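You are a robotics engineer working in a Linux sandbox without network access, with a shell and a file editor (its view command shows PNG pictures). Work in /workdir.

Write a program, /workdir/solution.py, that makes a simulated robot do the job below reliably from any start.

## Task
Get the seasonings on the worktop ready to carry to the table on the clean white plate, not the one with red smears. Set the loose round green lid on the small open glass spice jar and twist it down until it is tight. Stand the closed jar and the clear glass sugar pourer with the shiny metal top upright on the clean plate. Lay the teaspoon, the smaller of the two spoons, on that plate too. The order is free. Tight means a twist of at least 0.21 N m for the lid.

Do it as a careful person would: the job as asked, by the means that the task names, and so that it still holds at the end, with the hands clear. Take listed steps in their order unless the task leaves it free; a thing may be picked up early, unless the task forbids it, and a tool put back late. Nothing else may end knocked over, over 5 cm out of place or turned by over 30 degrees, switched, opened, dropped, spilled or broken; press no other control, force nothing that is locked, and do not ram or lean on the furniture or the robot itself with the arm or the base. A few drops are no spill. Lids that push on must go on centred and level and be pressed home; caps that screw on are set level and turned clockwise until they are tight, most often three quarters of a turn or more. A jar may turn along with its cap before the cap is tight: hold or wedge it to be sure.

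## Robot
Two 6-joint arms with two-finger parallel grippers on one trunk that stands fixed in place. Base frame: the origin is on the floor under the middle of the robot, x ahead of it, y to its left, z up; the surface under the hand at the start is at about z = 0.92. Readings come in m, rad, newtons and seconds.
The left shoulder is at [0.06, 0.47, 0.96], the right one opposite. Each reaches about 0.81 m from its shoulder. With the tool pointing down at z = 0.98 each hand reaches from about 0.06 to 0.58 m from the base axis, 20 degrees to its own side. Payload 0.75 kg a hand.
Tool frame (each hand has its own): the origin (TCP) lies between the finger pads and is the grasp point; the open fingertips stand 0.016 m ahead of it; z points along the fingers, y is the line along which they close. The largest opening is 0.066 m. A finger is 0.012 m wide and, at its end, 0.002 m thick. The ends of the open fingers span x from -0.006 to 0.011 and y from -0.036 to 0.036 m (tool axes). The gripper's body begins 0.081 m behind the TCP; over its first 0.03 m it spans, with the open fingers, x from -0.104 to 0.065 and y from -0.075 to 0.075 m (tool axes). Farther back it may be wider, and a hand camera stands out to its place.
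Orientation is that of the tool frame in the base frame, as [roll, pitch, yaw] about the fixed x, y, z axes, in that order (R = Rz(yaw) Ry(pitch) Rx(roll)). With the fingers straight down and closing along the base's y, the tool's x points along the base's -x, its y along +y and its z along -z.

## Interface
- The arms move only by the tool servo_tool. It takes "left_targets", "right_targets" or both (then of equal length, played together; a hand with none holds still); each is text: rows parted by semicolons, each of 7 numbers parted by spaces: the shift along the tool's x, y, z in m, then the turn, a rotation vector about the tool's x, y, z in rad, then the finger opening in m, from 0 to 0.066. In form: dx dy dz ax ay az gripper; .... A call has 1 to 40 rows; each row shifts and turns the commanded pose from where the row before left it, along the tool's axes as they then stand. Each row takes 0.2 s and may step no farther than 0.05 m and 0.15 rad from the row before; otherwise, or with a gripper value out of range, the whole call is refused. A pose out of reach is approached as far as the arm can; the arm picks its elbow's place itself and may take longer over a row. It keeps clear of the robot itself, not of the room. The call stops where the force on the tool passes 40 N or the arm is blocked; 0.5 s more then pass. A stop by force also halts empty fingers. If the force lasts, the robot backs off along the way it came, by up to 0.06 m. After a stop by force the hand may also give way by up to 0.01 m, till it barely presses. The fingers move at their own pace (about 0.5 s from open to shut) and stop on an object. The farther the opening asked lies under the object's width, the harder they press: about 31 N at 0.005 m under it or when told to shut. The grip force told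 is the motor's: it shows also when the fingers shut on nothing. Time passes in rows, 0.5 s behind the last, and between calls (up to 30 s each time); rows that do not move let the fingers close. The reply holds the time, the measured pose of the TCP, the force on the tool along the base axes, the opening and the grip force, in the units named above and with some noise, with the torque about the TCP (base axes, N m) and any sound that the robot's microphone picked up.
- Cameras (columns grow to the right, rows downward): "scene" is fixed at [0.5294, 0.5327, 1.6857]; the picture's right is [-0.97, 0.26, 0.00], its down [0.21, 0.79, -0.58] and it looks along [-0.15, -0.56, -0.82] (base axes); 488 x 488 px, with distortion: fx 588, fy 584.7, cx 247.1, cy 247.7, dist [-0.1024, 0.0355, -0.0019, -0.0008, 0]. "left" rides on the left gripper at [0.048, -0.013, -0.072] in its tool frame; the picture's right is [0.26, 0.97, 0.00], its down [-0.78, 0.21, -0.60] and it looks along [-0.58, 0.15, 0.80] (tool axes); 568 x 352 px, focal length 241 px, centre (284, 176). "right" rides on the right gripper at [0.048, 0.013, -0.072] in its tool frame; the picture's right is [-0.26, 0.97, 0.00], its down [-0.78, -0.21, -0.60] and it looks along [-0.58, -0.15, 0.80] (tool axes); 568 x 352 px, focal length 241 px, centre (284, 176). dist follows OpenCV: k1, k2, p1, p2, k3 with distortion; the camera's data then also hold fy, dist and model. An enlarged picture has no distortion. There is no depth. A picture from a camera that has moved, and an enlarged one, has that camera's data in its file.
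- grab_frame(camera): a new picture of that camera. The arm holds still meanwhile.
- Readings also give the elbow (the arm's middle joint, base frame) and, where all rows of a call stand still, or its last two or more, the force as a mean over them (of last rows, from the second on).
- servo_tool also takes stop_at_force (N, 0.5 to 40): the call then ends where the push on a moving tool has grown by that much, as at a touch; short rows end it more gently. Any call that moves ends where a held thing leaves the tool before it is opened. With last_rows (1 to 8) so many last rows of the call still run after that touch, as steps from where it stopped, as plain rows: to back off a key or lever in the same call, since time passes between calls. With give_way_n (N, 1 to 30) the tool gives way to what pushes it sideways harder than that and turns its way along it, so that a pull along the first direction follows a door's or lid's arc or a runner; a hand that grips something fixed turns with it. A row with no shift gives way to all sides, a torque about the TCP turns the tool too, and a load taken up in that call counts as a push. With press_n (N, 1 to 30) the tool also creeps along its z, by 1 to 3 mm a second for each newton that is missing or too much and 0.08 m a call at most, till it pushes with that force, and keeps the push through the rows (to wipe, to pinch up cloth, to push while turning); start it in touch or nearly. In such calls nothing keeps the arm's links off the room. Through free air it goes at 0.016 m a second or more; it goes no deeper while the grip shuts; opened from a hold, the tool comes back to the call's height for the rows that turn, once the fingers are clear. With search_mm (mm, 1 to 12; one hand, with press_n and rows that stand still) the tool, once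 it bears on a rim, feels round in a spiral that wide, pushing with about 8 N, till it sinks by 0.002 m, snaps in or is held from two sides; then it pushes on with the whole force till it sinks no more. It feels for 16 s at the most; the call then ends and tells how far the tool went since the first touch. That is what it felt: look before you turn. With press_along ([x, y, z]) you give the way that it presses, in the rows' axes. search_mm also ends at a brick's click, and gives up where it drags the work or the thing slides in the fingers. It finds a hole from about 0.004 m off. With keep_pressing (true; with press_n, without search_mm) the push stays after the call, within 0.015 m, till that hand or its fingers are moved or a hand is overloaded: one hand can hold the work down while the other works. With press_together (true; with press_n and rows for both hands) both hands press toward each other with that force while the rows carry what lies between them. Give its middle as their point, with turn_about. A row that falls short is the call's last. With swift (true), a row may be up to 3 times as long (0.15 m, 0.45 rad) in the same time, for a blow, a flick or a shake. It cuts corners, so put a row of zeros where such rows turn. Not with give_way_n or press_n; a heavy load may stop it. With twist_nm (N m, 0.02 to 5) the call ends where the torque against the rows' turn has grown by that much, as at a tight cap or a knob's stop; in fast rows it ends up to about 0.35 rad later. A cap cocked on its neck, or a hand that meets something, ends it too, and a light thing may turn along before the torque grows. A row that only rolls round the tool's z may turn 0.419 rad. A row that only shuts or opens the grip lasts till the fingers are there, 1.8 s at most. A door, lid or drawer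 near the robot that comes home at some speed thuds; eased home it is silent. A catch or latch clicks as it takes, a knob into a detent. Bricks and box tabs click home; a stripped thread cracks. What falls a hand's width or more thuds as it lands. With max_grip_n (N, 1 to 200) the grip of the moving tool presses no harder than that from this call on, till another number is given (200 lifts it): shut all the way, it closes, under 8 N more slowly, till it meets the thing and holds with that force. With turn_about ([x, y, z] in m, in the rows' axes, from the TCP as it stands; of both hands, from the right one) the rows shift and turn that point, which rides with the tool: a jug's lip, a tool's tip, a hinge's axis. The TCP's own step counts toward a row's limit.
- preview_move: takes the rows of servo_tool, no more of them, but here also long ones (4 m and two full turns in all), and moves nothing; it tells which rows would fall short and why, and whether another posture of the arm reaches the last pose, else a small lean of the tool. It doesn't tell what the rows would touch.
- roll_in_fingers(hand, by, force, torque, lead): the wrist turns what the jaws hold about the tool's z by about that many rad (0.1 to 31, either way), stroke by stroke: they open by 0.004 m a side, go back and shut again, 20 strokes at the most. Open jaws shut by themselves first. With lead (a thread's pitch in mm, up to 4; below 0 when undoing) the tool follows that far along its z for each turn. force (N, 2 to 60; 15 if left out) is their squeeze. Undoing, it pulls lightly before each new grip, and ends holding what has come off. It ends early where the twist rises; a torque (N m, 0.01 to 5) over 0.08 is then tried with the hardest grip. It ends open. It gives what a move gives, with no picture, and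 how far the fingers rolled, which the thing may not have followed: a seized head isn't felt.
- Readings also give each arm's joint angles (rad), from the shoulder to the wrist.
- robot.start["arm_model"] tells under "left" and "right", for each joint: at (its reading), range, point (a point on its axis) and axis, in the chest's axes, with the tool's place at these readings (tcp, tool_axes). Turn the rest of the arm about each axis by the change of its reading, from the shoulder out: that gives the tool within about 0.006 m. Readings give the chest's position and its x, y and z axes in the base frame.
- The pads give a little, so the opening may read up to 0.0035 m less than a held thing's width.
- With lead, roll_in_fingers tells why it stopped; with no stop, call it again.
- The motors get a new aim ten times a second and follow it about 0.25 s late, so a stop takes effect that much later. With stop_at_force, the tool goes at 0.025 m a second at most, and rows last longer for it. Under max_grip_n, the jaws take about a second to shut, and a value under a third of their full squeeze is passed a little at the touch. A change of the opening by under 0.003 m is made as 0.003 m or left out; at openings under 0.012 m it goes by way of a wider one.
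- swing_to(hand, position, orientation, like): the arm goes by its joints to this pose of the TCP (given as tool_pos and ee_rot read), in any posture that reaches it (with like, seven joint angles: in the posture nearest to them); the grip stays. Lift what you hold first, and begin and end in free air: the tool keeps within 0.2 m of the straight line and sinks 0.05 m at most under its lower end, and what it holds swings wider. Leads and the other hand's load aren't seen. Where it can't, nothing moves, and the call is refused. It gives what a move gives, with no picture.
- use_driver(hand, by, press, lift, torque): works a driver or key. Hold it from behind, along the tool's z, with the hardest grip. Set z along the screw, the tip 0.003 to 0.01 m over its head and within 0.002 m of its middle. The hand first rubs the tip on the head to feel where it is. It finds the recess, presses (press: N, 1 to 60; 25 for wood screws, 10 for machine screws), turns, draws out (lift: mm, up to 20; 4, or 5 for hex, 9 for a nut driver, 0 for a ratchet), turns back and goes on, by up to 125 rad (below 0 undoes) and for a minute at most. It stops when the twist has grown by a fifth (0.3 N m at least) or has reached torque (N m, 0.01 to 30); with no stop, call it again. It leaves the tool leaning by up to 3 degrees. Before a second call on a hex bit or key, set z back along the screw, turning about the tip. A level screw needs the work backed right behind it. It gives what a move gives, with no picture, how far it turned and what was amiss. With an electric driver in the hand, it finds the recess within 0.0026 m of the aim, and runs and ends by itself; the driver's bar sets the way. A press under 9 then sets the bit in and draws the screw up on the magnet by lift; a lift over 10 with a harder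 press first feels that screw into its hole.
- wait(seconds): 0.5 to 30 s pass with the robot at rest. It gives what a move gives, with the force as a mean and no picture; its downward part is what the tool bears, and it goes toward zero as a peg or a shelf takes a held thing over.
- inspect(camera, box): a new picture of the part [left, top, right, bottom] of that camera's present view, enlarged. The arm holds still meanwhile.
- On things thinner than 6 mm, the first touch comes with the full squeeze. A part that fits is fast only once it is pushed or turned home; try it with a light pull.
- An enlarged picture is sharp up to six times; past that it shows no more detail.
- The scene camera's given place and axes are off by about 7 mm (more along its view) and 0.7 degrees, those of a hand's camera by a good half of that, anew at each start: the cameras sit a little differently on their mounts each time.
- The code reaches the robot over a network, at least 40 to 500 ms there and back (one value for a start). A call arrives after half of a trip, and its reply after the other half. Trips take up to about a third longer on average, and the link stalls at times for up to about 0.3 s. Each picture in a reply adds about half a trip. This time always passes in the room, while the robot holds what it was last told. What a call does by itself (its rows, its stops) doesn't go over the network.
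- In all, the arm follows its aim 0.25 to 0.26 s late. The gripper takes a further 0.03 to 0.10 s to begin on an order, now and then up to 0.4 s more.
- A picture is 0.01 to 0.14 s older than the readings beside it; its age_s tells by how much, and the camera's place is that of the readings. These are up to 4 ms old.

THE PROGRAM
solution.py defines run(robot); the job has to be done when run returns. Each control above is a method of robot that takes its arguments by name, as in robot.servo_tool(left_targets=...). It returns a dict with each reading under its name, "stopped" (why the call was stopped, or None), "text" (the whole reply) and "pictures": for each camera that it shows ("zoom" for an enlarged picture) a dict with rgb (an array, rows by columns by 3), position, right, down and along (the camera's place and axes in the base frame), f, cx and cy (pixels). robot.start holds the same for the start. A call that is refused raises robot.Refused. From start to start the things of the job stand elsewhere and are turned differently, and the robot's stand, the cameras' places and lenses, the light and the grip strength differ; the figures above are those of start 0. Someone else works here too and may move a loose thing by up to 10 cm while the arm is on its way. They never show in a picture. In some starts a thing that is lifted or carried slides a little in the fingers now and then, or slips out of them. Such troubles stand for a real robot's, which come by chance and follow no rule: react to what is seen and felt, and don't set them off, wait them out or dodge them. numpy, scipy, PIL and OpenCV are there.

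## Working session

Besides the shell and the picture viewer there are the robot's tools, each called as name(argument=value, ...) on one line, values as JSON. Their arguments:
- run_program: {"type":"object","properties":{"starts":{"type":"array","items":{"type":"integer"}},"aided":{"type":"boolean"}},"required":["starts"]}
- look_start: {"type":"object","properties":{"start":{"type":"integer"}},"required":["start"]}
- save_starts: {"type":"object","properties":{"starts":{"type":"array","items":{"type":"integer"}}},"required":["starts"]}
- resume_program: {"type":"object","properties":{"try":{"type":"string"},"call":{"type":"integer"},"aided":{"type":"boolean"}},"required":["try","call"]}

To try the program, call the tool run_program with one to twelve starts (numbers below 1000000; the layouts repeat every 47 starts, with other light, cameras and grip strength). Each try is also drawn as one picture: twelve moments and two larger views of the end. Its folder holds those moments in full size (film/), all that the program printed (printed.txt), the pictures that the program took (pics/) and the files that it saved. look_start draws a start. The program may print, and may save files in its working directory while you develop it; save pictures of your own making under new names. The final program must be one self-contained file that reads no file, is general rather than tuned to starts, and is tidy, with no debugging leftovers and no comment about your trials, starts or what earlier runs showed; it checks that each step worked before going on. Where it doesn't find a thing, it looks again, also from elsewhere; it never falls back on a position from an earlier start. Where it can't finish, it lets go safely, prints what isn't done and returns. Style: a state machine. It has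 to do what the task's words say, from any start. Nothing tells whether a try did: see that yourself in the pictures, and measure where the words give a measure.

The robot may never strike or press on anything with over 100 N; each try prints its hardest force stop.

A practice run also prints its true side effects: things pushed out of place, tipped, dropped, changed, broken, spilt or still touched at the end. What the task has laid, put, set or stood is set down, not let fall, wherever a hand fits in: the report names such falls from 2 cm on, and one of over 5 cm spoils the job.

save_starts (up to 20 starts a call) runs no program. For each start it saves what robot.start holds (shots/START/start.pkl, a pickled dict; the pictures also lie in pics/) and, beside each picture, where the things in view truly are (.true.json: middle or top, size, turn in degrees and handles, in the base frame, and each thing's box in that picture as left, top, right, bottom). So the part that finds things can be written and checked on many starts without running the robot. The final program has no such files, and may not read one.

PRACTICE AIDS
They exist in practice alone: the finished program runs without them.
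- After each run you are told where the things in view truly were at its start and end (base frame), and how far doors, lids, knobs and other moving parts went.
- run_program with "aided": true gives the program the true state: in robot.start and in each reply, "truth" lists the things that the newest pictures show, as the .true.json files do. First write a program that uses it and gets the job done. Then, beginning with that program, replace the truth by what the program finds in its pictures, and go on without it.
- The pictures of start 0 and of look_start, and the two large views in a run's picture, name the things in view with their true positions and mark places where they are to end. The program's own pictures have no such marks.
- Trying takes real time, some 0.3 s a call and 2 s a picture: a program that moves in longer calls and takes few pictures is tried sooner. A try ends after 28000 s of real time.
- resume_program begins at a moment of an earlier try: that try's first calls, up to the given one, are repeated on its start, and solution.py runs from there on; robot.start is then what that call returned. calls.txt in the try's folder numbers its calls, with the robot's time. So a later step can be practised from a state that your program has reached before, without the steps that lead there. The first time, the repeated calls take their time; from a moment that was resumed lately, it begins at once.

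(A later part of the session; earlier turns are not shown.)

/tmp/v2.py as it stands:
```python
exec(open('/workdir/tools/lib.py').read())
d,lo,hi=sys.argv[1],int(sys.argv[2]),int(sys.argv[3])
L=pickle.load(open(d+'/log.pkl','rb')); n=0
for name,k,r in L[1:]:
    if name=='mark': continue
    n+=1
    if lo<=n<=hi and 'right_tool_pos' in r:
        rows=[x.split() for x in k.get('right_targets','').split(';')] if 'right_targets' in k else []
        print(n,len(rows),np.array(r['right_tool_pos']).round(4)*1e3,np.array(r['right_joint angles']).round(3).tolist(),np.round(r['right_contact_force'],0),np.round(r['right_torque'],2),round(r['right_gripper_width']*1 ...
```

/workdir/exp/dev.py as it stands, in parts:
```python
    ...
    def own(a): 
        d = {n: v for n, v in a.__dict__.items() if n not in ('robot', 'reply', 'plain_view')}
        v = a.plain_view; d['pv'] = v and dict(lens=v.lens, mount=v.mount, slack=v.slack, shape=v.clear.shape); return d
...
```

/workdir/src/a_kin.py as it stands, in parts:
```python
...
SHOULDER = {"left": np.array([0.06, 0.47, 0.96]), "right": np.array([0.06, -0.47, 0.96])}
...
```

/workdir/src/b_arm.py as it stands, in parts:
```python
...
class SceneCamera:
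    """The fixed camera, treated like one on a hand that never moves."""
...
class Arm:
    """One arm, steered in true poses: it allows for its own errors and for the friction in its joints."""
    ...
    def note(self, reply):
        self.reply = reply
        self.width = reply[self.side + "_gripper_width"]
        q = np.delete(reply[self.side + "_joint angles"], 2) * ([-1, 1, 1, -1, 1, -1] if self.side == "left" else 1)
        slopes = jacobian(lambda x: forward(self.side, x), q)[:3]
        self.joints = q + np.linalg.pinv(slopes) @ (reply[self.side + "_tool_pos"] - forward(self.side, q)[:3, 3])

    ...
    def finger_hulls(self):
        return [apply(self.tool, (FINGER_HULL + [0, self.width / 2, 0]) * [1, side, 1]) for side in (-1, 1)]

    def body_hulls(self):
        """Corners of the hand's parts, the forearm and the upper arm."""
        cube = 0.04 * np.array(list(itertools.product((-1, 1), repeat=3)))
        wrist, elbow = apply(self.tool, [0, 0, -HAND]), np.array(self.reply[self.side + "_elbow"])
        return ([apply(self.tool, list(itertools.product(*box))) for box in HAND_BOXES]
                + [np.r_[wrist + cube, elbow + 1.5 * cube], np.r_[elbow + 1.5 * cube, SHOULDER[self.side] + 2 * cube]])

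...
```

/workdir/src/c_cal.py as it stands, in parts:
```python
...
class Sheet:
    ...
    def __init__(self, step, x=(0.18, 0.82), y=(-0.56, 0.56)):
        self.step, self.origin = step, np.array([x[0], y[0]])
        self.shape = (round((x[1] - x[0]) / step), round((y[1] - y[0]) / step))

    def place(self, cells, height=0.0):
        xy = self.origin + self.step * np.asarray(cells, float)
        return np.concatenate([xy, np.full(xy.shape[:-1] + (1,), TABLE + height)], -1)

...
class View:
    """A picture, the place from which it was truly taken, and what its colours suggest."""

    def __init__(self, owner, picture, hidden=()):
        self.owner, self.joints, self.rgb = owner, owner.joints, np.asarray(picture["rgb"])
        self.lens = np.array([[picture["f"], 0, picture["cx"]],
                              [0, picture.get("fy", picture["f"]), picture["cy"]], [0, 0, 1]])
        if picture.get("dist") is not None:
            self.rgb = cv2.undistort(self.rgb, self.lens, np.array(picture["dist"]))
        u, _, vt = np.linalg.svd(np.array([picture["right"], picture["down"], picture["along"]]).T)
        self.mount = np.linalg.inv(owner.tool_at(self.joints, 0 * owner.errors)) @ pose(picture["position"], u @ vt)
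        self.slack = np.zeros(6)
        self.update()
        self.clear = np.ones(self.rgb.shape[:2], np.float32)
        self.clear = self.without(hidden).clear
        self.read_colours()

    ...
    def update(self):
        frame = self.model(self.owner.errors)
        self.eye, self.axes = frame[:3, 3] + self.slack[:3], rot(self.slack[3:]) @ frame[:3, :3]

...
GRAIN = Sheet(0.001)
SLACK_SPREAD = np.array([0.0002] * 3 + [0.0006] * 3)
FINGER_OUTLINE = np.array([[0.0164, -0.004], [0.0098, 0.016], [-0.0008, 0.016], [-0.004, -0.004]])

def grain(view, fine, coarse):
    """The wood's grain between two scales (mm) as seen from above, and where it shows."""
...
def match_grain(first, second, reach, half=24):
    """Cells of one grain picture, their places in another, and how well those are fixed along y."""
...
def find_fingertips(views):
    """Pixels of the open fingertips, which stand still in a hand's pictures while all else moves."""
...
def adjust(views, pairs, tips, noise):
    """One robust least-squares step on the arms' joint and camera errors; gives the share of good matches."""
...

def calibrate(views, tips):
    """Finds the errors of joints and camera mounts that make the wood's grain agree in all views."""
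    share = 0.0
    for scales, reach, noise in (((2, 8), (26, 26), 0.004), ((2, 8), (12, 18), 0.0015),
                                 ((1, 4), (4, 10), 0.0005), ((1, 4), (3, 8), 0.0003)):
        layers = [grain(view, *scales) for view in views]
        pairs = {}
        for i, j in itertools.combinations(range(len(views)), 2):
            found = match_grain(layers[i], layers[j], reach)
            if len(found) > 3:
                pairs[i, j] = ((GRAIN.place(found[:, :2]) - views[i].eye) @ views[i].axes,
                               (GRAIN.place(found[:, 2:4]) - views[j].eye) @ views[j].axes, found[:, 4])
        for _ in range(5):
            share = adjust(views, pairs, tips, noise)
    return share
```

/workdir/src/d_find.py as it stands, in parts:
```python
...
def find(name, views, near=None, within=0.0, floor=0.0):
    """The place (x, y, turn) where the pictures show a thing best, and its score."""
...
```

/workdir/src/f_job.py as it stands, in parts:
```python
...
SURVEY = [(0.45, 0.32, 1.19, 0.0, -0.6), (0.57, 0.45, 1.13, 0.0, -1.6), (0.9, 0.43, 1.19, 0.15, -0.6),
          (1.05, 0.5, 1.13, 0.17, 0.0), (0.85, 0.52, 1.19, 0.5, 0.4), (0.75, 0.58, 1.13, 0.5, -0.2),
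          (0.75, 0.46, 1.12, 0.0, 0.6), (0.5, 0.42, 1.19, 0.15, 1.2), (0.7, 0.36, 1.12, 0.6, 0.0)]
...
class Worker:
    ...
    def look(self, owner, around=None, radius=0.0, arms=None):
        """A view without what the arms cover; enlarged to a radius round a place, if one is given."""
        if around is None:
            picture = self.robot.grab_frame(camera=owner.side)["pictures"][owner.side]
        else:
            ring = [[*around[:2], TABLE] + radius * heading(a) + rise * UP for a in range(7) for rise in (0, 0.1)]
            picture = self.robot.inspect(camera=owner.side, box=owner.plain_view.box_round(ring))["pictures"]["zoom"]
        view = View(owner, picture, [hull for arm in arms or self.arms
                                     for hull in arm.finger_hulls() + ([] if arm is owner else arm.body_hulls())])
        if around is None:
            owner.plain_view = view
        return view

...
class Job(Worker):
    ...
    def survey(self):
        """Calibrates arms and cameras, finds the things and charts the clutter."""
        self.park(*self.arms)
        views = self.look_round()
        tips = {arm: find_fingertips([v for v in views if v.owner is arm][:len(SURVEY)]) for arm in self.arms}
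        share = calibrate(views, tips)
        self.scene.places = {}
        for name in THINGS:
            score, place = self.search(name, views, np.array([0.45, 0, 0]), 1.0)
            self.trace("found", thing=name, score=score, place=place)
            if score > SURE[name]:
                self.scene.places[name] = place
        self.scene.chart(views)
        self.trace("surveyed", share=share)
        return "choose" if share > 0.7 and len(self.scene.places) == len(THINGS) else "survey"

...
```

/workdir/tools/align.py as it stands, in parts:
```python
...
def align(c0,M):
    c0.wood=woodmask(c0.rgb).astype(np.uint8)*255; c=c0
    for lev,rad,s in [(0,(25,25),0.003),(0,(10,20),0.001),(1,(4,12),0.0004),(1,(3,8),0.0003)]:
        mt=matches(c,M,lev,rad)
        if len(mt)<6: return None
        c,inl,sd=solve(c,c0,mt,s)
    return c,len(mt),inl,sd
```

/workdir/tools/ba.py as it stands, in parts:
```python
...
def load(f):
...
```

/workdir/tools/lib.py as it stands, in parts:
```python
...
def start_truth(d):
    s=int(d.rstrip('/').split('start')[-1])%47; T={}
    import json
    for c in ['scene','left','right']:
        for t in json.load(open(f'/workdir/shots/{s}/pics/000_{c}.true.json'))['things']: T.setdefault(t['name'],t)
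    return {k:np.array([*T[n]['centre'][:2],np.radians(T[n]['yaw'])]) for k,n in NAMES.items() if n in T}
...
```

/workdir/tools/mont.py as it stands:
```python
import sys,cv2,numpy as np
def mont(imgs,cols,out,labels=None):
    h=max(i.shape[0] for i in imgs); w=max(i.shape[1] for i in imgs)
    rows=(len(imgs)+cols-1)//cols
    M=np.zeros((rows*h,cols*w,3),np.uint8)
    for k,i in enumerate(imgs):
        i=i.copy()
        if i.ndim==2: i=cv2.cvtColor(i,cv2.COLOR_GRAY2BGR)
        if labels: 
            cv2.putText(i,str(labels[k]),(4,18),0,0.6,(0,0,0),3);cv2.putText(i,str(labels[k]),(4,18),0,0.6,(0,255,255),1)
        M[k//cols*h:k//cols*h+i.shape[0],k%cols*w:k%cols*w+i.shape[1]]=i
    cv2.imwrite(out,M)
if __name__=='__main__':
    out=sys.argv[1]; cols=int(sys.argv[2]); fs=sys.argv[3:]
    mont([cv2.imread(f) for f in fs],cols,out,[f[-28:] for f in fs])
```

```bash
cd /workdir && sed -i "s/'right_tool_pos' in r/'right_tool_pos' in r and (S:=sys.argv[4] if len(sys.argv)>4 else 'right')/; s/r\['right_tool_pos'\]/r[S+'_tool_pos']/; s/r\['right_joint angles'\]/r[S+'_joint angles']/; s/r\['right_contact_force'\]/r[S+'_contact_force']/; s/r\['right_torque'\]/r[S+'_torque']/; s/r\['right_gripper_width'\]/r[S+'_gripper_width']/; s/k.get('right_targets','')/k.get(S+'_targets','')/; s/if 'right_targets' in k/if S+'_targets' in k/; s/, np.array(r\['left_tool_pos'\]).round(4)\*1e3)/,[round(sum(float(x[i]) for x in rows)*1e3,1) for i in range(3)])/" /tmp/v2.py && cp /tmp/v2.py tools/rd.py && python3 tools/rd.py runs/013_start3 216 231 left; python3 tools/rd.py runs/013_start3 247 266 left; for s in 0 5; do echo == $s; python3 tools/tr.py runs/013_start$s | grep -v -e 'shut ' -e 'state ' -e ' down ' -e plan -e '>>' | cut -c1-250; done
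```

```text
217 26 [ 427.7  -93.9 1112.3] [1.009, 0.635, 0.0, 0.696, -0.066, 0.916, -0.005] [-9. 14. -4.] [0.42 0.25 0.01] 65.8 [-285.7, -18.0, 403.5]
221 7 [ 425.5  -94.  1034.2] [1.005, 0.59, 0.0, 1.038, -0.056, 0.614, -0.01] [ 1. -3.  6.] [0.4  0.2  0.01] 65.8 [68.9, -5.7, 48.7]
225 12 [ 445.  -124.1  991.9] [1.005, 0.771, 0.0, 0.857, -0.056, 0.616, -0.01] [-14.  22.  -4.] [-0.33 -0.29 -0.01] 65.8 [7.8, -1.6, 51.2]
226 2 [ 446.5 -124.1  981.1] [1.005, 0.798, 0.0, 0.829, -0.065, 0.644, 0.003] [-15.  23.  -3.] [-0.35 -0.3   0.02] 65.8 [8.2, -1.3, 8.4]
227 2 [ 444.6 -125.7  972.4] [1.005, 0.803, 0.0, 0.848, -0.045, 0.621, -0.012] [-4.  5.  2.] [ 0.11 -0.03  0.03] 65.8 [10.3, -2.3, 6.6]
228 2 [ 444.7 -124.8  973.3] [1.005, 0.805, 0.0, 0.841, -0.047, 0.634, -0.014] [-13.  21.  -4.] [-0.42 -0.19 -0.03] 65.8 [-6.4, 0.8, -4.6]
229 2 [ 445.9 -127.   983.2] [1.005, 0.806, 0.0, 0.808, -0.049, 0.653, -0.014] [-14.  24.  -4.] [-0.4  -0.15 -0.01] 65.8 [-6.1, 0.5, -3.5]
230 2 [ 445.7 -125.8  992.5] [1.005, 0.787, 0.0, 0.822, -0.052, 0.639, -0.014] [ 16. -26.   1.] [ 0.11  0.14 -0.04] 65.8 [-24.4, 1.5, -25.7]
231 2 [ 445.5 -125.7  992.7] [1.005, 0.787, 0.0, 0.824, -0.052, 0.639, -0.014] [ 15. -24.   1.] [0.14 0.16 0.03] 65.8 [0.0, 0.0, 0.0]
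247 26 [ 427.   -92.9 1113.2] [1.007, 0.632, 0.0, 0.698, -0.059, 0.92, -0.01] [-12.  22.  -8.] [ 0.25  0.17 -0.04] 65.8 [-285.2, -18.5, 403.9]
251 7 [ 426.7  -95.9 1034.6] [1.009, 0.602, 0.0, 1.016, -0.073, 0.63, 0.005] [ 2. -3.  6.] [0.35 0.33 0.04] 65.8 [67.9, -6.0, 48.0]
255 12 [ 445.7 -125.   992.2] [1.005, 0.785, 0.0, 0.826, -0.056, 0.642, -0.01] [-15.  24.  -5.] [-0.37 -0.24 -0.03] 65.8 [8.4, -2.3, 52.2]
256 2 [ 445.5 -126.5  979.8] [1.005, 0.801, 0.0, 0.834, -0.051, 0.627, -0.01] [-5.  5.  2.] [ 0.15 -0.01  0.  ] 65.8 [12.6, -1.7, 9.7]
257 2 [ 445.6 -126.7  979.4] [1.005, 0.801, 0.0, 0.834, -0.051, 0.625, -0.014] [-10.  17.   0.] [-0.36 -0.37 -0.03] 42.1 [0.0, 0.0, 0.0]
258 40 [ 463.2  205.5 1025. ] [0.588, -0.037, 0.0, 1.986, -0.061, 0.305, -0.002] [10. -8. -1.] [ 0.09  0.21 -0.01] 41.9 [105.0, 235.2, -219.5]
262 8 [ 462.9  202.3 1002.4] [0.592, -0.002, 0.0, 2.03, -0.065, 0.222, 0.009] [-1. -2.  6.] [0.32 0.38 0.04] 41.9 [27.5, -5.0, 26.4]
263 2 [463.6 202.5 993.4] [0.592, 0.016, 0.0, 2.03, -0.08, 0.222, 0.017] [-10.   5.  -3.] [-0.27 -0.37 -0.08] 41.9 [2.9, 1.3, 5.4]
264 2 [464.1 203.3 993.6] [0.59, 0.017, 0.0, 2.026, -0.072, 0.23, 0.007] [-11.   6.  -4.] [-0.2  -0.38 -0.05] 41.9 [-2.7, 1.0, -0.6]
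265 2 [465.3 202.4 996. ] [0.588, 0.017, 0.0, 2.021, -0.051, 0.23, -0.012] [-10.   5.  -5.] [-0.22 -0.38 -0.03] 41.9 [-2.6, -0.1, -0.4]
266 6 [463.2 203.6 989.8] [0.588, 0.017, 0.0, 2.051, -0.052, 0.185, -0.005] [ 2. -2.  5.] [0.37 0.4  0.02] 41.9 [11.7, -3.3, 3.1]
== 0
     rv: pla 0.87 [3. 1.], jar 0.51 [3. 1.], pou 0.70 [3. 1.], lid 0.93 [3. 1.], spo 0.88 [3. 1.]
46 90s surveyed share=0.999
58 140s at grasp spoon miss=[-0.5 -0.   0.7  0.3  0.1  0. ] err=[0.6 0. ]
61 153s carried spoon width=5.0 miss=[ 0.3 -0.   0.5 -0.  -0.2 -0.3]
68 163s placed spoon goal=[318. 223. 101.] z17 tilt 21
73 174s again spoon score=0.314 shift=[   4.6    5.  3169.2] err=[0.5 3.7] z17 tilt 21
84 192s at grasp jar miss=[-0.6  0.3 -0.9  0.6 -0.1 -0.1] err=[-0.  -0.1]
86 197s carried jar width=41.2 miss=[-0.2  1.4  0.7  0.2 -0.   0.1]
93 208s placed jar goal=[ 410. -100.   47.] z50 tilt 0
98 214s again jar score=0.46 shift=[  -0.     2.8 -813.2] err=[0.4 1.6] z50 tilt 0
     rv: pou 0.30/2.6
108 233s at grasp jar miss=[ 0.1  0.3  0.7 -0.  -0.2 -0.2] err=[0.4 1.6]
117 247s at grasp lid miss=[-0.7  0.4 -0.8  0.2 -0.2  0. ] err=[0.2 0. ]
122 257s lid lid score=0.677 shift=[0. 1. 0.] floor=0.114 err=[0.4 2.2] z122 tilt 0
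128 266s over lid miss=[ 0.4 -0.1 -0.4 -0.   0.1 -0.3]
129 284s sought lid miss=[  4.8   3.6 -15.    1.3  -2.3  -2. ] sank=0.001 z98 tilt 2
131 284s lid lid score=0.557 shift=[3. 2. 0.] floor=0.091 err=[-2.6  0.3] z98 tilt 2
137 292s lid lid score=0.594 shift=[3. 2. 0.] floor=0.091 err=[-1.6  0.3] z98 tilt 2
150 310s stroke lid torques=[7, 11, 7, 7, 6, 8, 7, 10, 10, 3]
155 318s lid lid score=0.661 shift=[ 1. -1.  0.] floor=0.087 err=[0.4 0.3] z97 tilt 1
169 336s stroke lid torques=[10, 5, 6, 6, 5, 8, 7, 6, 11, 6]
174 343s lid lid score=0.664 shift=[ 0. -1.  0.] floor=0.085 err=[-0.6  1.3] z95 tilt 1
190 363s stroke lid torques=[5, 6, 5, 15, 30, 34, 37, 41, 43, 51]
201 388s again jar score=0.698 shift=[-1.  3.  0.] err=[0.4 3.3] z50 tilt 0
215 409s at grasp jar miss=[ 0.6 -0.  -0.6  0.1  0.2  0. ] err=[0.4 3.3]
218 422s carried jar width=41.2 miss=[-1.  -0.2 -0.4  0.2  0.2 -0.2]
225 432s placed jar goal=[364. 271. -33.] z56 tilt 0
230 437s again jar score=0.651 shift=[  1.3  -1.4 580.9] err=[-0.7  1.1] z56 tilt 0
240 454s at grasp pourer miss=[-0.2 -1.   0.5 -0.4  0.   0.1] err=[-0.1 -0.3]
242 463s carried pourer width=26.0 miss=[ 0.9  0.5  0.2 -0.   0.   0.2]
     rv: spo 0.16/1.6
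249 473s placed pourer goal=[379. 205. -40.] z74 tilt 0
253 477s again pourer score=0.242 shift=[ 38.9   9.8 692.4] err=[38.4 10. ] z74 tilt 0
== 5
     rv: pla 0.87 [ 1. -2.], jar 0.63 [ 0. -2.], pou 0.70 [ 2. -2.], lid 0.94 [ 1. -2.], spo 0.90 [ 2. -2.]
46 79s surveyed share=0.997
59 124s at grasp spoon miss=[ 0.4  0.7 -0.5  0.  -0.1 -0.2] err=[0.6 0. ]
61 132s carried spoon width=5.4 miss=[-2.8 -0.4  1.   0.2 -0.5  0.2]
69 141s placed spoon goal=[338.  90. -79.] z17 tilt 1
74 148s again spoon score=0.333 shift=[   1.9   -8.1 3288.8] err=[-0.1 -6.4] z17 tilt 1
     rv: spo 0.16/2.1, spo 0.16/2.7
84 161s at grasp jar miss=[-0.3  0.1  0.5  0.  -0.1 -0. ] err=[-1.   0.1]
86 166s carried jar width=41.1 miss=[-1.3  0.7 -0.2  0.1  0.1  0.2]
93 174s placed jar goal=[ 381. -175.   43.] z50 tilt 0
98 179s again jar score=0.674 shift=[  -1.2    0.3 -743.2] err=[-0.4 -1.1] z50 tilt 0
     rv: spo 0.14/0.6
108 194s at grasp jar miss=[-0.4  0.2  0.2  0.1  0.   0.1] err=[-0.4 -1.1]
     rv: jar 0.25/0.7
119 208s at grasp lid miss=[-0.5 -0.2 -0.5 -0.3  0.4 -0. ] err=[-0.3 -0.6]
124 216s lid lid score=0.733 shift=[-1.  0.  0.] floor=0.111 err=[-2.   0.6] z119 tilt 0
130 223s over lid miss=[-1.1  1.7  1.1  0.4 -0.   0.1]
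131 238s sought lid miss=[ -2.2   0.3 -14.6   1.3  -1.7  -0.1] sank=0.013 z98 tilt 1
133 238s lid lid score=0.631 shift=[-1.  0.  0.] floor=0.091 err=[-1.3 -0. ] z98 tilt 1
139 243s lid lid score=0.697 shift=[0. 0. 0.] floor=0.089 err=[-0.3 -0. ] z98 tilt 1
156 261s stroke lid torques=[7, 11, 15, 11, 13, 13, 8, 11, 7, 13]
161 267s lid lid score=0.701 shift=[-1.  0.  0.] floor=0.085 err=[-0.3 -0. ] z96 tilt 1
174 281s stroke lid torques=[10, 12, 11, 13, 9, 8, 10, 9, 11, 10]
179 287s lid lid score=0.68 shift=[-1.  0.  0.] floor=0.085 err=[ 0.7 -0. ] z95 tilt 1
194 302s stroke lid torques=[15, 11, 7, 18, 29, 38, 41, 42, 49, 48]
205 325s again jar score=0.754 shift=[-2.2  1.   0. ] err=[-1.5 -0. ] z50 tilt 0
     rv: spo 0.27/1.1, spo 0.29/1.3
215 338s at grasp jar miss=[ 0.3 -0.1  0.4  0.  -0.5  0.1] err=[-1.5 -0. ]
217 347s carried jar width=41.1 miss=[ 0.5 -0.5 -0.7 -0.   0.2 -0.2]
     rv: spo 0.14/2.4
229 360s placed jar goal=[374. 137.  63.] z56 tilt 0
234 367s again jar score=0.63 shift=[   -3.      0.8 -1092.9] err=[-4.  -1.9] z56 tilt 0
243 379s at grasp pourer miss=[-0.8 -0.8  0.4 -0.   0.2 -0.2] err=[ 0.3 -0. ]
245 386s carried pourer width=26.2 miss=[ 0.4  0.6 -0.7  0.1 -0.  -0.2]
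     rv: spo 0.15/3.1
253 395s placed pourer goal=[406.  78.  58.] z74 tilt 0
257 400s again pourer score=0.19 shift=[  -49.8   -30.2 -1007.1] err=[-49.9 -33. ] z74 tilt 0
```

```bash
cd /workdir && cat >> tools/lib.py <<'E'
def survey_views(d):
    """uncalibrated survey views of a run, rebuilt with the present code"""
    L=pickle.load(open(d+'/log.pkl','rb')); rb=NS(start=L[0][2]); arms={h:Arm(rb,h) for h in SHOULDER}; own=dict(arms,scene=SceneCamera()); V=[]
    for n,k,r in L[1:]:
        if n=='mark':
            if k['name'] in('found','surveyed'): break
        elif n in('grab_frame','inspect'):
            p=dict(list(r['pictures'].values())[0]); p['rgb']=cv2.imdecode(p['png'],1); o=own[k['camera']]
            v=View(o,p,[h for a in arms.values() for h in a.finger_hulls()+([] if a is o else a.body_hulls())]); v.zoom=n=='inspect'; V.append(v)
        elif 'left_tool_pos' in r:
            for a in arms.values(): a.note(r)
    return arms,V
def tips_of(arms,V): return {a:find_fingertips([v for v in V if v.owner is a and not v.zoom]) for a in arms.values()}
def frame_errors(d,V):
    T=start_truth(d); o={}
    for side in('left','right'):
        W=[v for v in V if v.owner.side==side and not v.zoom]; f=find('spoon',W,T['spoon'],.07); o[side]=((f[0][1]-T['spoon'])[:2]*1e3).round(1) if f else None
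    return o
E
cat > /tmp/c1.py <<'E'
exec(open('/workdir/tools/lib.py').read())
d='runs/013_start30'
arms,V=survey_views(d); print(len(V),frame_errors(d,V))
V=[v for v in V if v.zoom or v.owner.side!='scene']; tips=tips_of(arms,V)
for scales, reach, noise in (((2, 8), (26, 26), 0.004), ((2, 8), (12, 18), 0.0015),((1, 4), (4, 10), 0.0005), ((1, 4), (3, 8), 0.0003)):
    layers=[grain(v,*scales) for v in V]; pairs={}; cross=[]
    for i,j in itertools.combinations(range(len(V)),2):
        f=match_grain(layers[i],layers[j],reach)
        if len(f)>3:
            pairs[i,j]=((GRAIN.place(f[:,:2])-V[i].eye)@V[i].axes,(GRAIN.place(f[:,2:4])-V[j].eye)@V[j].axes,f[:,4])
            if V[i].owner is not V[j].owner and j<18: cross+=list(np.c_[f[:,2:4]-f[:,:2],f[:,4]])
    cross=np.array(cross); ok=cross[:,2]>0
    print(len(pairs),'cross',len(cross),'firm>0',ok.sum(),'dy hist',np.histogram(cross[ok,1],np.arange(-26,27,4))[0],'dx med',np.median(cross[:,0]))
    for _ in range(5): sh=adjust(V,pairs,tips,noise)
    print(round(sh,3),frame_errors(d,V))
for a in arms.values(): print((a.errors/a.spread).round(1))
E
python3 /tmp/c1.py
```

```text
22 {'left': array([ 7.5, 29.1]), 'right': array([ 11.8, -16.4])}
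180 cross 1622 firm>0 654 dy hist [ 97 115  81  72  53  43  37  31  28  27  28  28  14] dx med 5.737258329987526
0.967 {'left': array([ 3.5, 33.4]), 'right': array([  4.6, -23.7])}
179 cross 1645 firm>0 553 dy hist [  0   0  85 109 108  80  47  30  34  40  20   0   0] dx med 0.007620362564921379
0.993 {'left': array([ 5. , 31.9]), 'right': array([  6. , -20.4])}
180 cross 1359 firm>0 412 dy hist [  0   0   0   0 146 125  65  45  31   0   0   0   0] dx med 0.005371165927499533
1.0 {'left': array([ 6.2, 24.8]), 'right': array([  4.6, -20.4])}
182 cross 1469 firm>0 425 dy hist [  0   0   0   0  45 202 106  63   9   0   0   0   0] dx med -0.013465245254337788
0.999 {'left': array([ 5.6, 23.9]), 'right': array([  4.5, -19.3])}
[ 1.2  0.2  0.1 -1.  -0.6 -0.1 -0.9 -1.6 -0.5 -0.3  0.1  0.  -1.   1.3 -0.9  0.3  6.2 -0.3 -0.6 -0.9]
[-1.6 -0.1 -0.4  1.4 -0.5 -0.6  0.8  0.2 -1.2 -0.4 -0.9 -0.1 -0.3  0.9 -0.5 -0.4 -5.6 -0.2  0.9  1.3]
```

```bash
cd /workdir && cat > /tmp/c2.py <<'E'
exec(open('/workdir/tools/lib.py').read())
d='runs/013_start30'
arms,V=survey_views(d); V=[v for v in V if v.zoom or v.owner.side!='scene']; tips=tips_of(arms,V)
for a in arms.values():
    W=[v for v in V if v.owner is a and not v.zoom]; print(calibrate(W,{a:tips[a]})); print((a.errors/a.spread).round(1))
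for v in V: v.update()
print(frame_errors(d,V))
layers=[grain(v,2,8) for v in V]
def grp(v): return v.owner.side[0]+('z' if v.zoom else '')
H=collections.defaultdict(list)
for i,j in itertools.combinations(range(len(V)),2):
    f=match_grain(layers[i],layers[j],(26,50))
    H[grp(V[i]),grp(V[j])]+=list(np.c_[f[:,2:4]-f[:,:2],f[:,4]])
for k,c in H.items():
    if len(c): c=np.array(c); print(k,len(c),'dx',np.percentile(c[:,0],[10,50,90]).round(1),'dy w',np.histogram(c[:,1],np.arange(-50,51,5),weights=c[:,2]**2*10)[0].round(0).astype(int))
ims=[np.clip(128+50*layers[i][0],0,255).astype(np.uint8)[:500,150:950] for i in(3,12,18,19,20,6)]
cv2.imwrite('view/a.png',cv2.resize(np.vstack([np.hstack(ims[i:i+2]) for i in(0,2,4)]),None,fx=.8,fy=.8))
E
python3 /tmp/c2.py
```

```text
1.0
[ 1.4  0.3  0.2 -1.  -0.6 -0.1 -0.9 -1.6 -0.5 -0.4  0.1  0.  -0.9  1.2 -0.8  0.   0.   0.1 -0.6 -1.3]
1.0
[-1.2 -0.1 -0.6  1.4 -0.5 -0.6  0.8  0.2 -1.2 -0.4 -0.9 -0.1 -0.2  1.  -0.6  0.   0.  -0.3  0.4  1.3]
{'left': array([ 7. , -1.5]), 'right': array([5.2, 4.1])}
('l', 'l') 1387 dx [-0.2  0.   0.3] dy w [  0  15   4   0   1   4   8  29  70 644 523  69  23   4   5   5   7   3  20   8]
('l', 'r') 2622 dx [-1.8 -1.2 -0.5] dy w [ 12   4   7   5   1   3   9   9  17  25 628 792 192 101  51  30  21  16  55  28]
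('l', 'sz') 261 dx [16.9 20.1 23.6] dy w [  3  41  77 119   9   2   0   2   2   0   1   1   0   0   0   0   2   2   0   4]
('l', 'lz') 715 dx [1.4 1.9 2.8] dy w [  0   5   9   0   0   1   2  14  34 479  93  12   2   1   2   3   6  21   5  12]
('l', 'rz') 573 dx [-0.5 -0.1  0.4] dy w [  0   9   4   0   1   1   2   3   5   3  13 205  26  33  26   7   6   4   3   6]
('r', 'r') 1305 dx [-0.2  0.   0.4] dy w [  2   3   2   0   1   4   6   8  31 670 729  32  14   5  10   3  11  10  19  43]
('r', 'sz') 266 dx [17.8 21.4 24.3] dy w [ 28  42 148  17   5   3   1   3   0   0   2   1   0   0   0   0   0   5   2   2]
('r', 'lz') 661 dx [2.6 3.1 3.9] dy w [  3   2   1   2   2   2   7  51 318  24   3   2   5   1   0   3   3   8   5   7]
('r', 'rz') 665 dx [0.3 0.9 2.1] dy w [  2   9   3   5   2   5   5   4  29  39 579  39   7   7   0   0   2   8   1   1]
('sz', 'lz') 91 dx [-21.4 -17.8 -12.6] dy w [ 0  0  4  0  0  0  0  0  0  0  0  0  0  1  0 21 38  6  9  0]
('sz', 'rz') 86 dx [-23.1 -18.7 -14.4] dy w [ 0  0  0  0  0  0  0  2  0  0  0  0  0  1  0  5 11 13 22  3]
('lz', 'rz') 135 dx [-2.6 -2.  -1.3] dy w [ 0  2  1  0  0  0  0  0  0  1  1 54 10  1  1  1  0  0  0  2]
```

View /workdir/view/a.png

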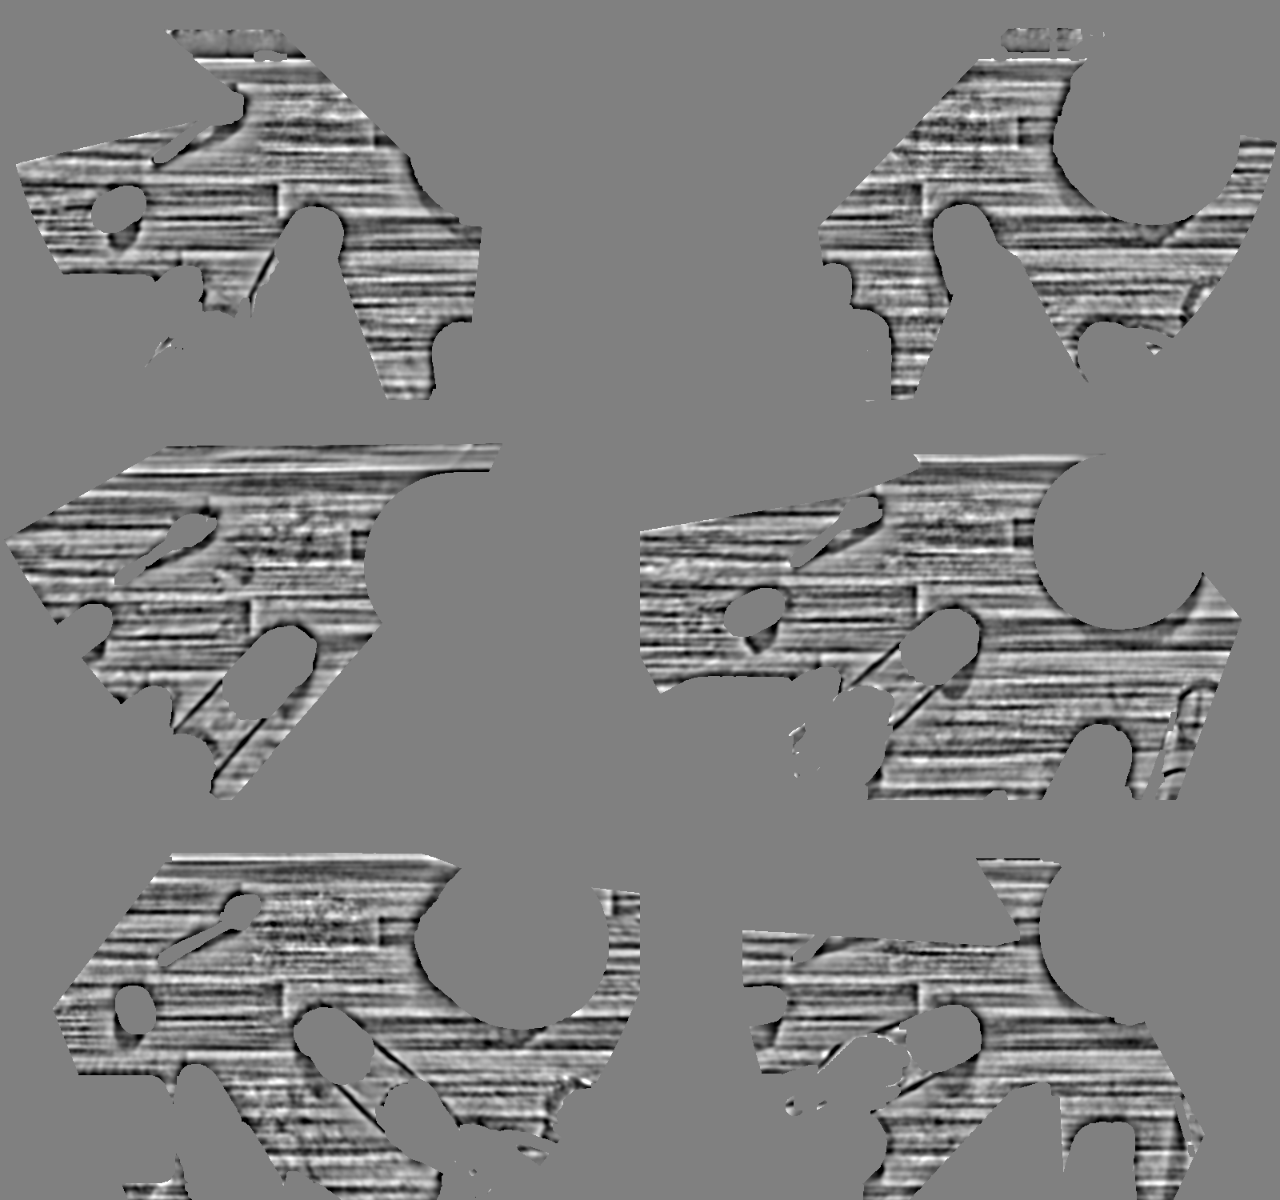

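```bash
cd /workdir && python3 - <<'E'
p='/workdir/src/c_cal.py'; s=open(p).read()
old=s[s.index("def calibrate(views, tips):"):]
new='''def align(views, tips, stages):
    """Finds the errors of joints and camera mounts that make the wood's grain agree in the views."""
    share = 0.0
    for scales, reach, noise in stages:
        layers = [grain(view, *scales) for view in views]
        pairs = {}
        for i, j in itertools.combinations(range(len(views)), 2):
            found = match_grain(layers[i], layers[j], reach)
            if len(found) > 3:
                pairs[i, j] = ((GRAIN.place(found[:, :2]) - views[i].eye) @ views[i].axes,
                               (GRAIN.place(found[:, 2:4]) - views[j].eye) @ views[j].axes, found[:, 4])
        for _ in range(8):
            share = adjust(views, pairs, tips, noise)
    return share


def calibrate(views, arms):
    """Calibrates each arm by itself, then all cameras together; tells whether the outcome is believable."""
    tips = {}
    for arm in arms:
        own = [view for view in views if view.owner is arm and not view.enlarged]
        tips[arm] = find_fingertips(own)
        align(own, {arm: tips[arm]}, GRAIN_STAGES[:3])
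    for view in views:
        view.update()
    share = align(views, tips, GRAIN_STAGES)
    return share > 0.8 and all(max(abs(arm.errors / arm.spread)) < 4.5 for arm in arms)


'''
s=s.replace(old,new)
s=s.replace('''FINGER_OUTLINE =''','''# From coarse to fine: the grain's scales (mm), how far to search across and along it (mm), the matches' noise.
GRAIN_STAGES = [((2, 8), (36, 64), 0.003), ((2, 8), (10, 30), 0.001), ((1, 4), (4, 12), 0.0005), ((1, 4), (3, 8), 0.0003)]
FINGER_OUTLINE =''')
s=s.replace('''    def __init__(self, owner, picture, hidden=()):
        self.owner, self.joints, self.rgb = owner, owner.joints, np.asarray(picture["rgb"])
''','''    def __init__(self, owner, picture, hidden=(), enlarged=False):
        self.owner, self.joints, self.rgb, self.enlarged = owner, owner.joints, np.asarray(picture["rgb"]), enlarged
''')
open(p,'w').write(s)
p='/workdir/src/f_job.py'; s=open(p).read()
s=s.replace('''        view = View(owner, picture, [hull for arm in arms or self.arms
                                     for hull in arm.finger_hulls() + ([] if arm is owner else arm.body_hulls())])
''','''        hulls = [hull for arm in arms or self.arms
                 for hull in arm.finger_hulls() + ([] if arm is owner else arm.body_hulls())]
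        view = View(owner, picture, hulls, around is not None)
''')
s=s.replace('''        tips = {arm: find_fingertips([v for v in views if v.owner is arm][:len(SURVEY)]) for arm in self.arms}
        share = calibrate(views, tips)
''','''        share = calibrate(views, self.arms)
''').replace('if share > 0.7 and len','if share and len')
open(p,'w').write(s)
p='/workdir/tools/lib.py'; s=open(p).read()
s=s.replace("a.body_hulls())]); v.zoom=n=='inspect'","a.body_hulls())],n=='inspect'); v.zoom=n=='inspect'")
s+='''
def recal(d):
    arms,V=survey_views(d)
    if any(v.zoom for v in V): V=[v for v in V if v.zoom or v.owner.side!='scene']
    f=d+'/cal2.pkl'; own={v.owner.side:v.owner for v in V}
    if not os.path.exists(f):
        ok=calibrate(V,list(arms.values())); pickle.dump(({h:o.errors for h,o in own.items()},[v.slack for v in V],ok),open(f,'wb'))
    E,K,ok=pickle.load(open(f,'rb'))
    for h in own: own[h].errors=E[h]
    for v,k in zip(V,K): v.slack=k; v.update()
    return arms,V,ok
'''
open(p,'w').write(s)
E
cat > /tmp/c3.py <<'E'
exec(open('/workdir/tools/lib.py').read())
cv2.setNumThreads(1)
for d in sys.argv[1:]:
    t=time.time(); arms,V,ok=recal(d); T=start_truth(d); o=[]
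    for g in('left','right','scene'):
        for z in(0,1):
            W=[v for v in V if v.owner.side==g and v.zoom==z]
            if W: f=find('lid',W,T['lid'],.07); o.append('%s%s %s'%(g[0],'z'*z,((f[0][1]-T['lid'])[:2]*1e3).round(1) if f else None))
    print(d[5:],ok,'%.0fs'%(time.time()-t),' '.join(o),[round(max(abs(a.errors/a.spread)),1) for a in arms.values()],flush=True)
E
(OMP_NUM_THREADS=1 python3 /tmp/c3.py runs/013_start30 runs/013_start0 runs/013_start3 runs/007_start1 > /tmp/o1 2>&1 &  OMP_NUM_THREADS=1 python3 /tmp/c3.py runs/013_start5 runs/012_start21 runs/007_start29 > /tmp/o2 2>&1; wait); cat /tmp/o1 /tmp/o2
```

```text
013_start30 True 29s l [ 5.7 -0.4] lz [ 5.8 -0.4] r [4.2 0.9] rz [3.7 0.4] sz [4.5 1.3] [np.float64(1.6), np.float64(1.4)]
013_start0 True 30s l [ 4.2 -0.7] lz [4.3 0.9] r [2.6 1.3] rz [2.4 1.3] sz [3.7 3.8] [np.float64(2.4), np.float64(1.7)]
013_start3 True 35s l [ 2.5 -7. ] lz [2.2 1.8] r [ 2.4 -1.8] rz [ 1.7 -2.5] sz [ 2.3 -0.2] [np.float64(2.3), np.float64(3.0)]
007_start1 True 25s l [ 5.3 -2.7] r [ 7.  -1.2] [np.float64(1.3), np.float64(2.7)]
013_start5 True 26s l [ 0.4 -1.8] lz [ 1.4 -0.3] r [ 1.3 -2.2] rz [ 0.8 -1.8] sz [ 0.7 -2.5] [np.float64(1.7), np.float64(1.8)]
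012_start21 True 26s l [0.  1.5] r [-0.8  0.9] s [0.5 4. ] [np.float64(1.9), np.float64(2.1)]
007_start29 True 25s l [-0.2 -2. ] r [1.6 0.4] [np.float64(2.1), np.float64(1.9)]
```

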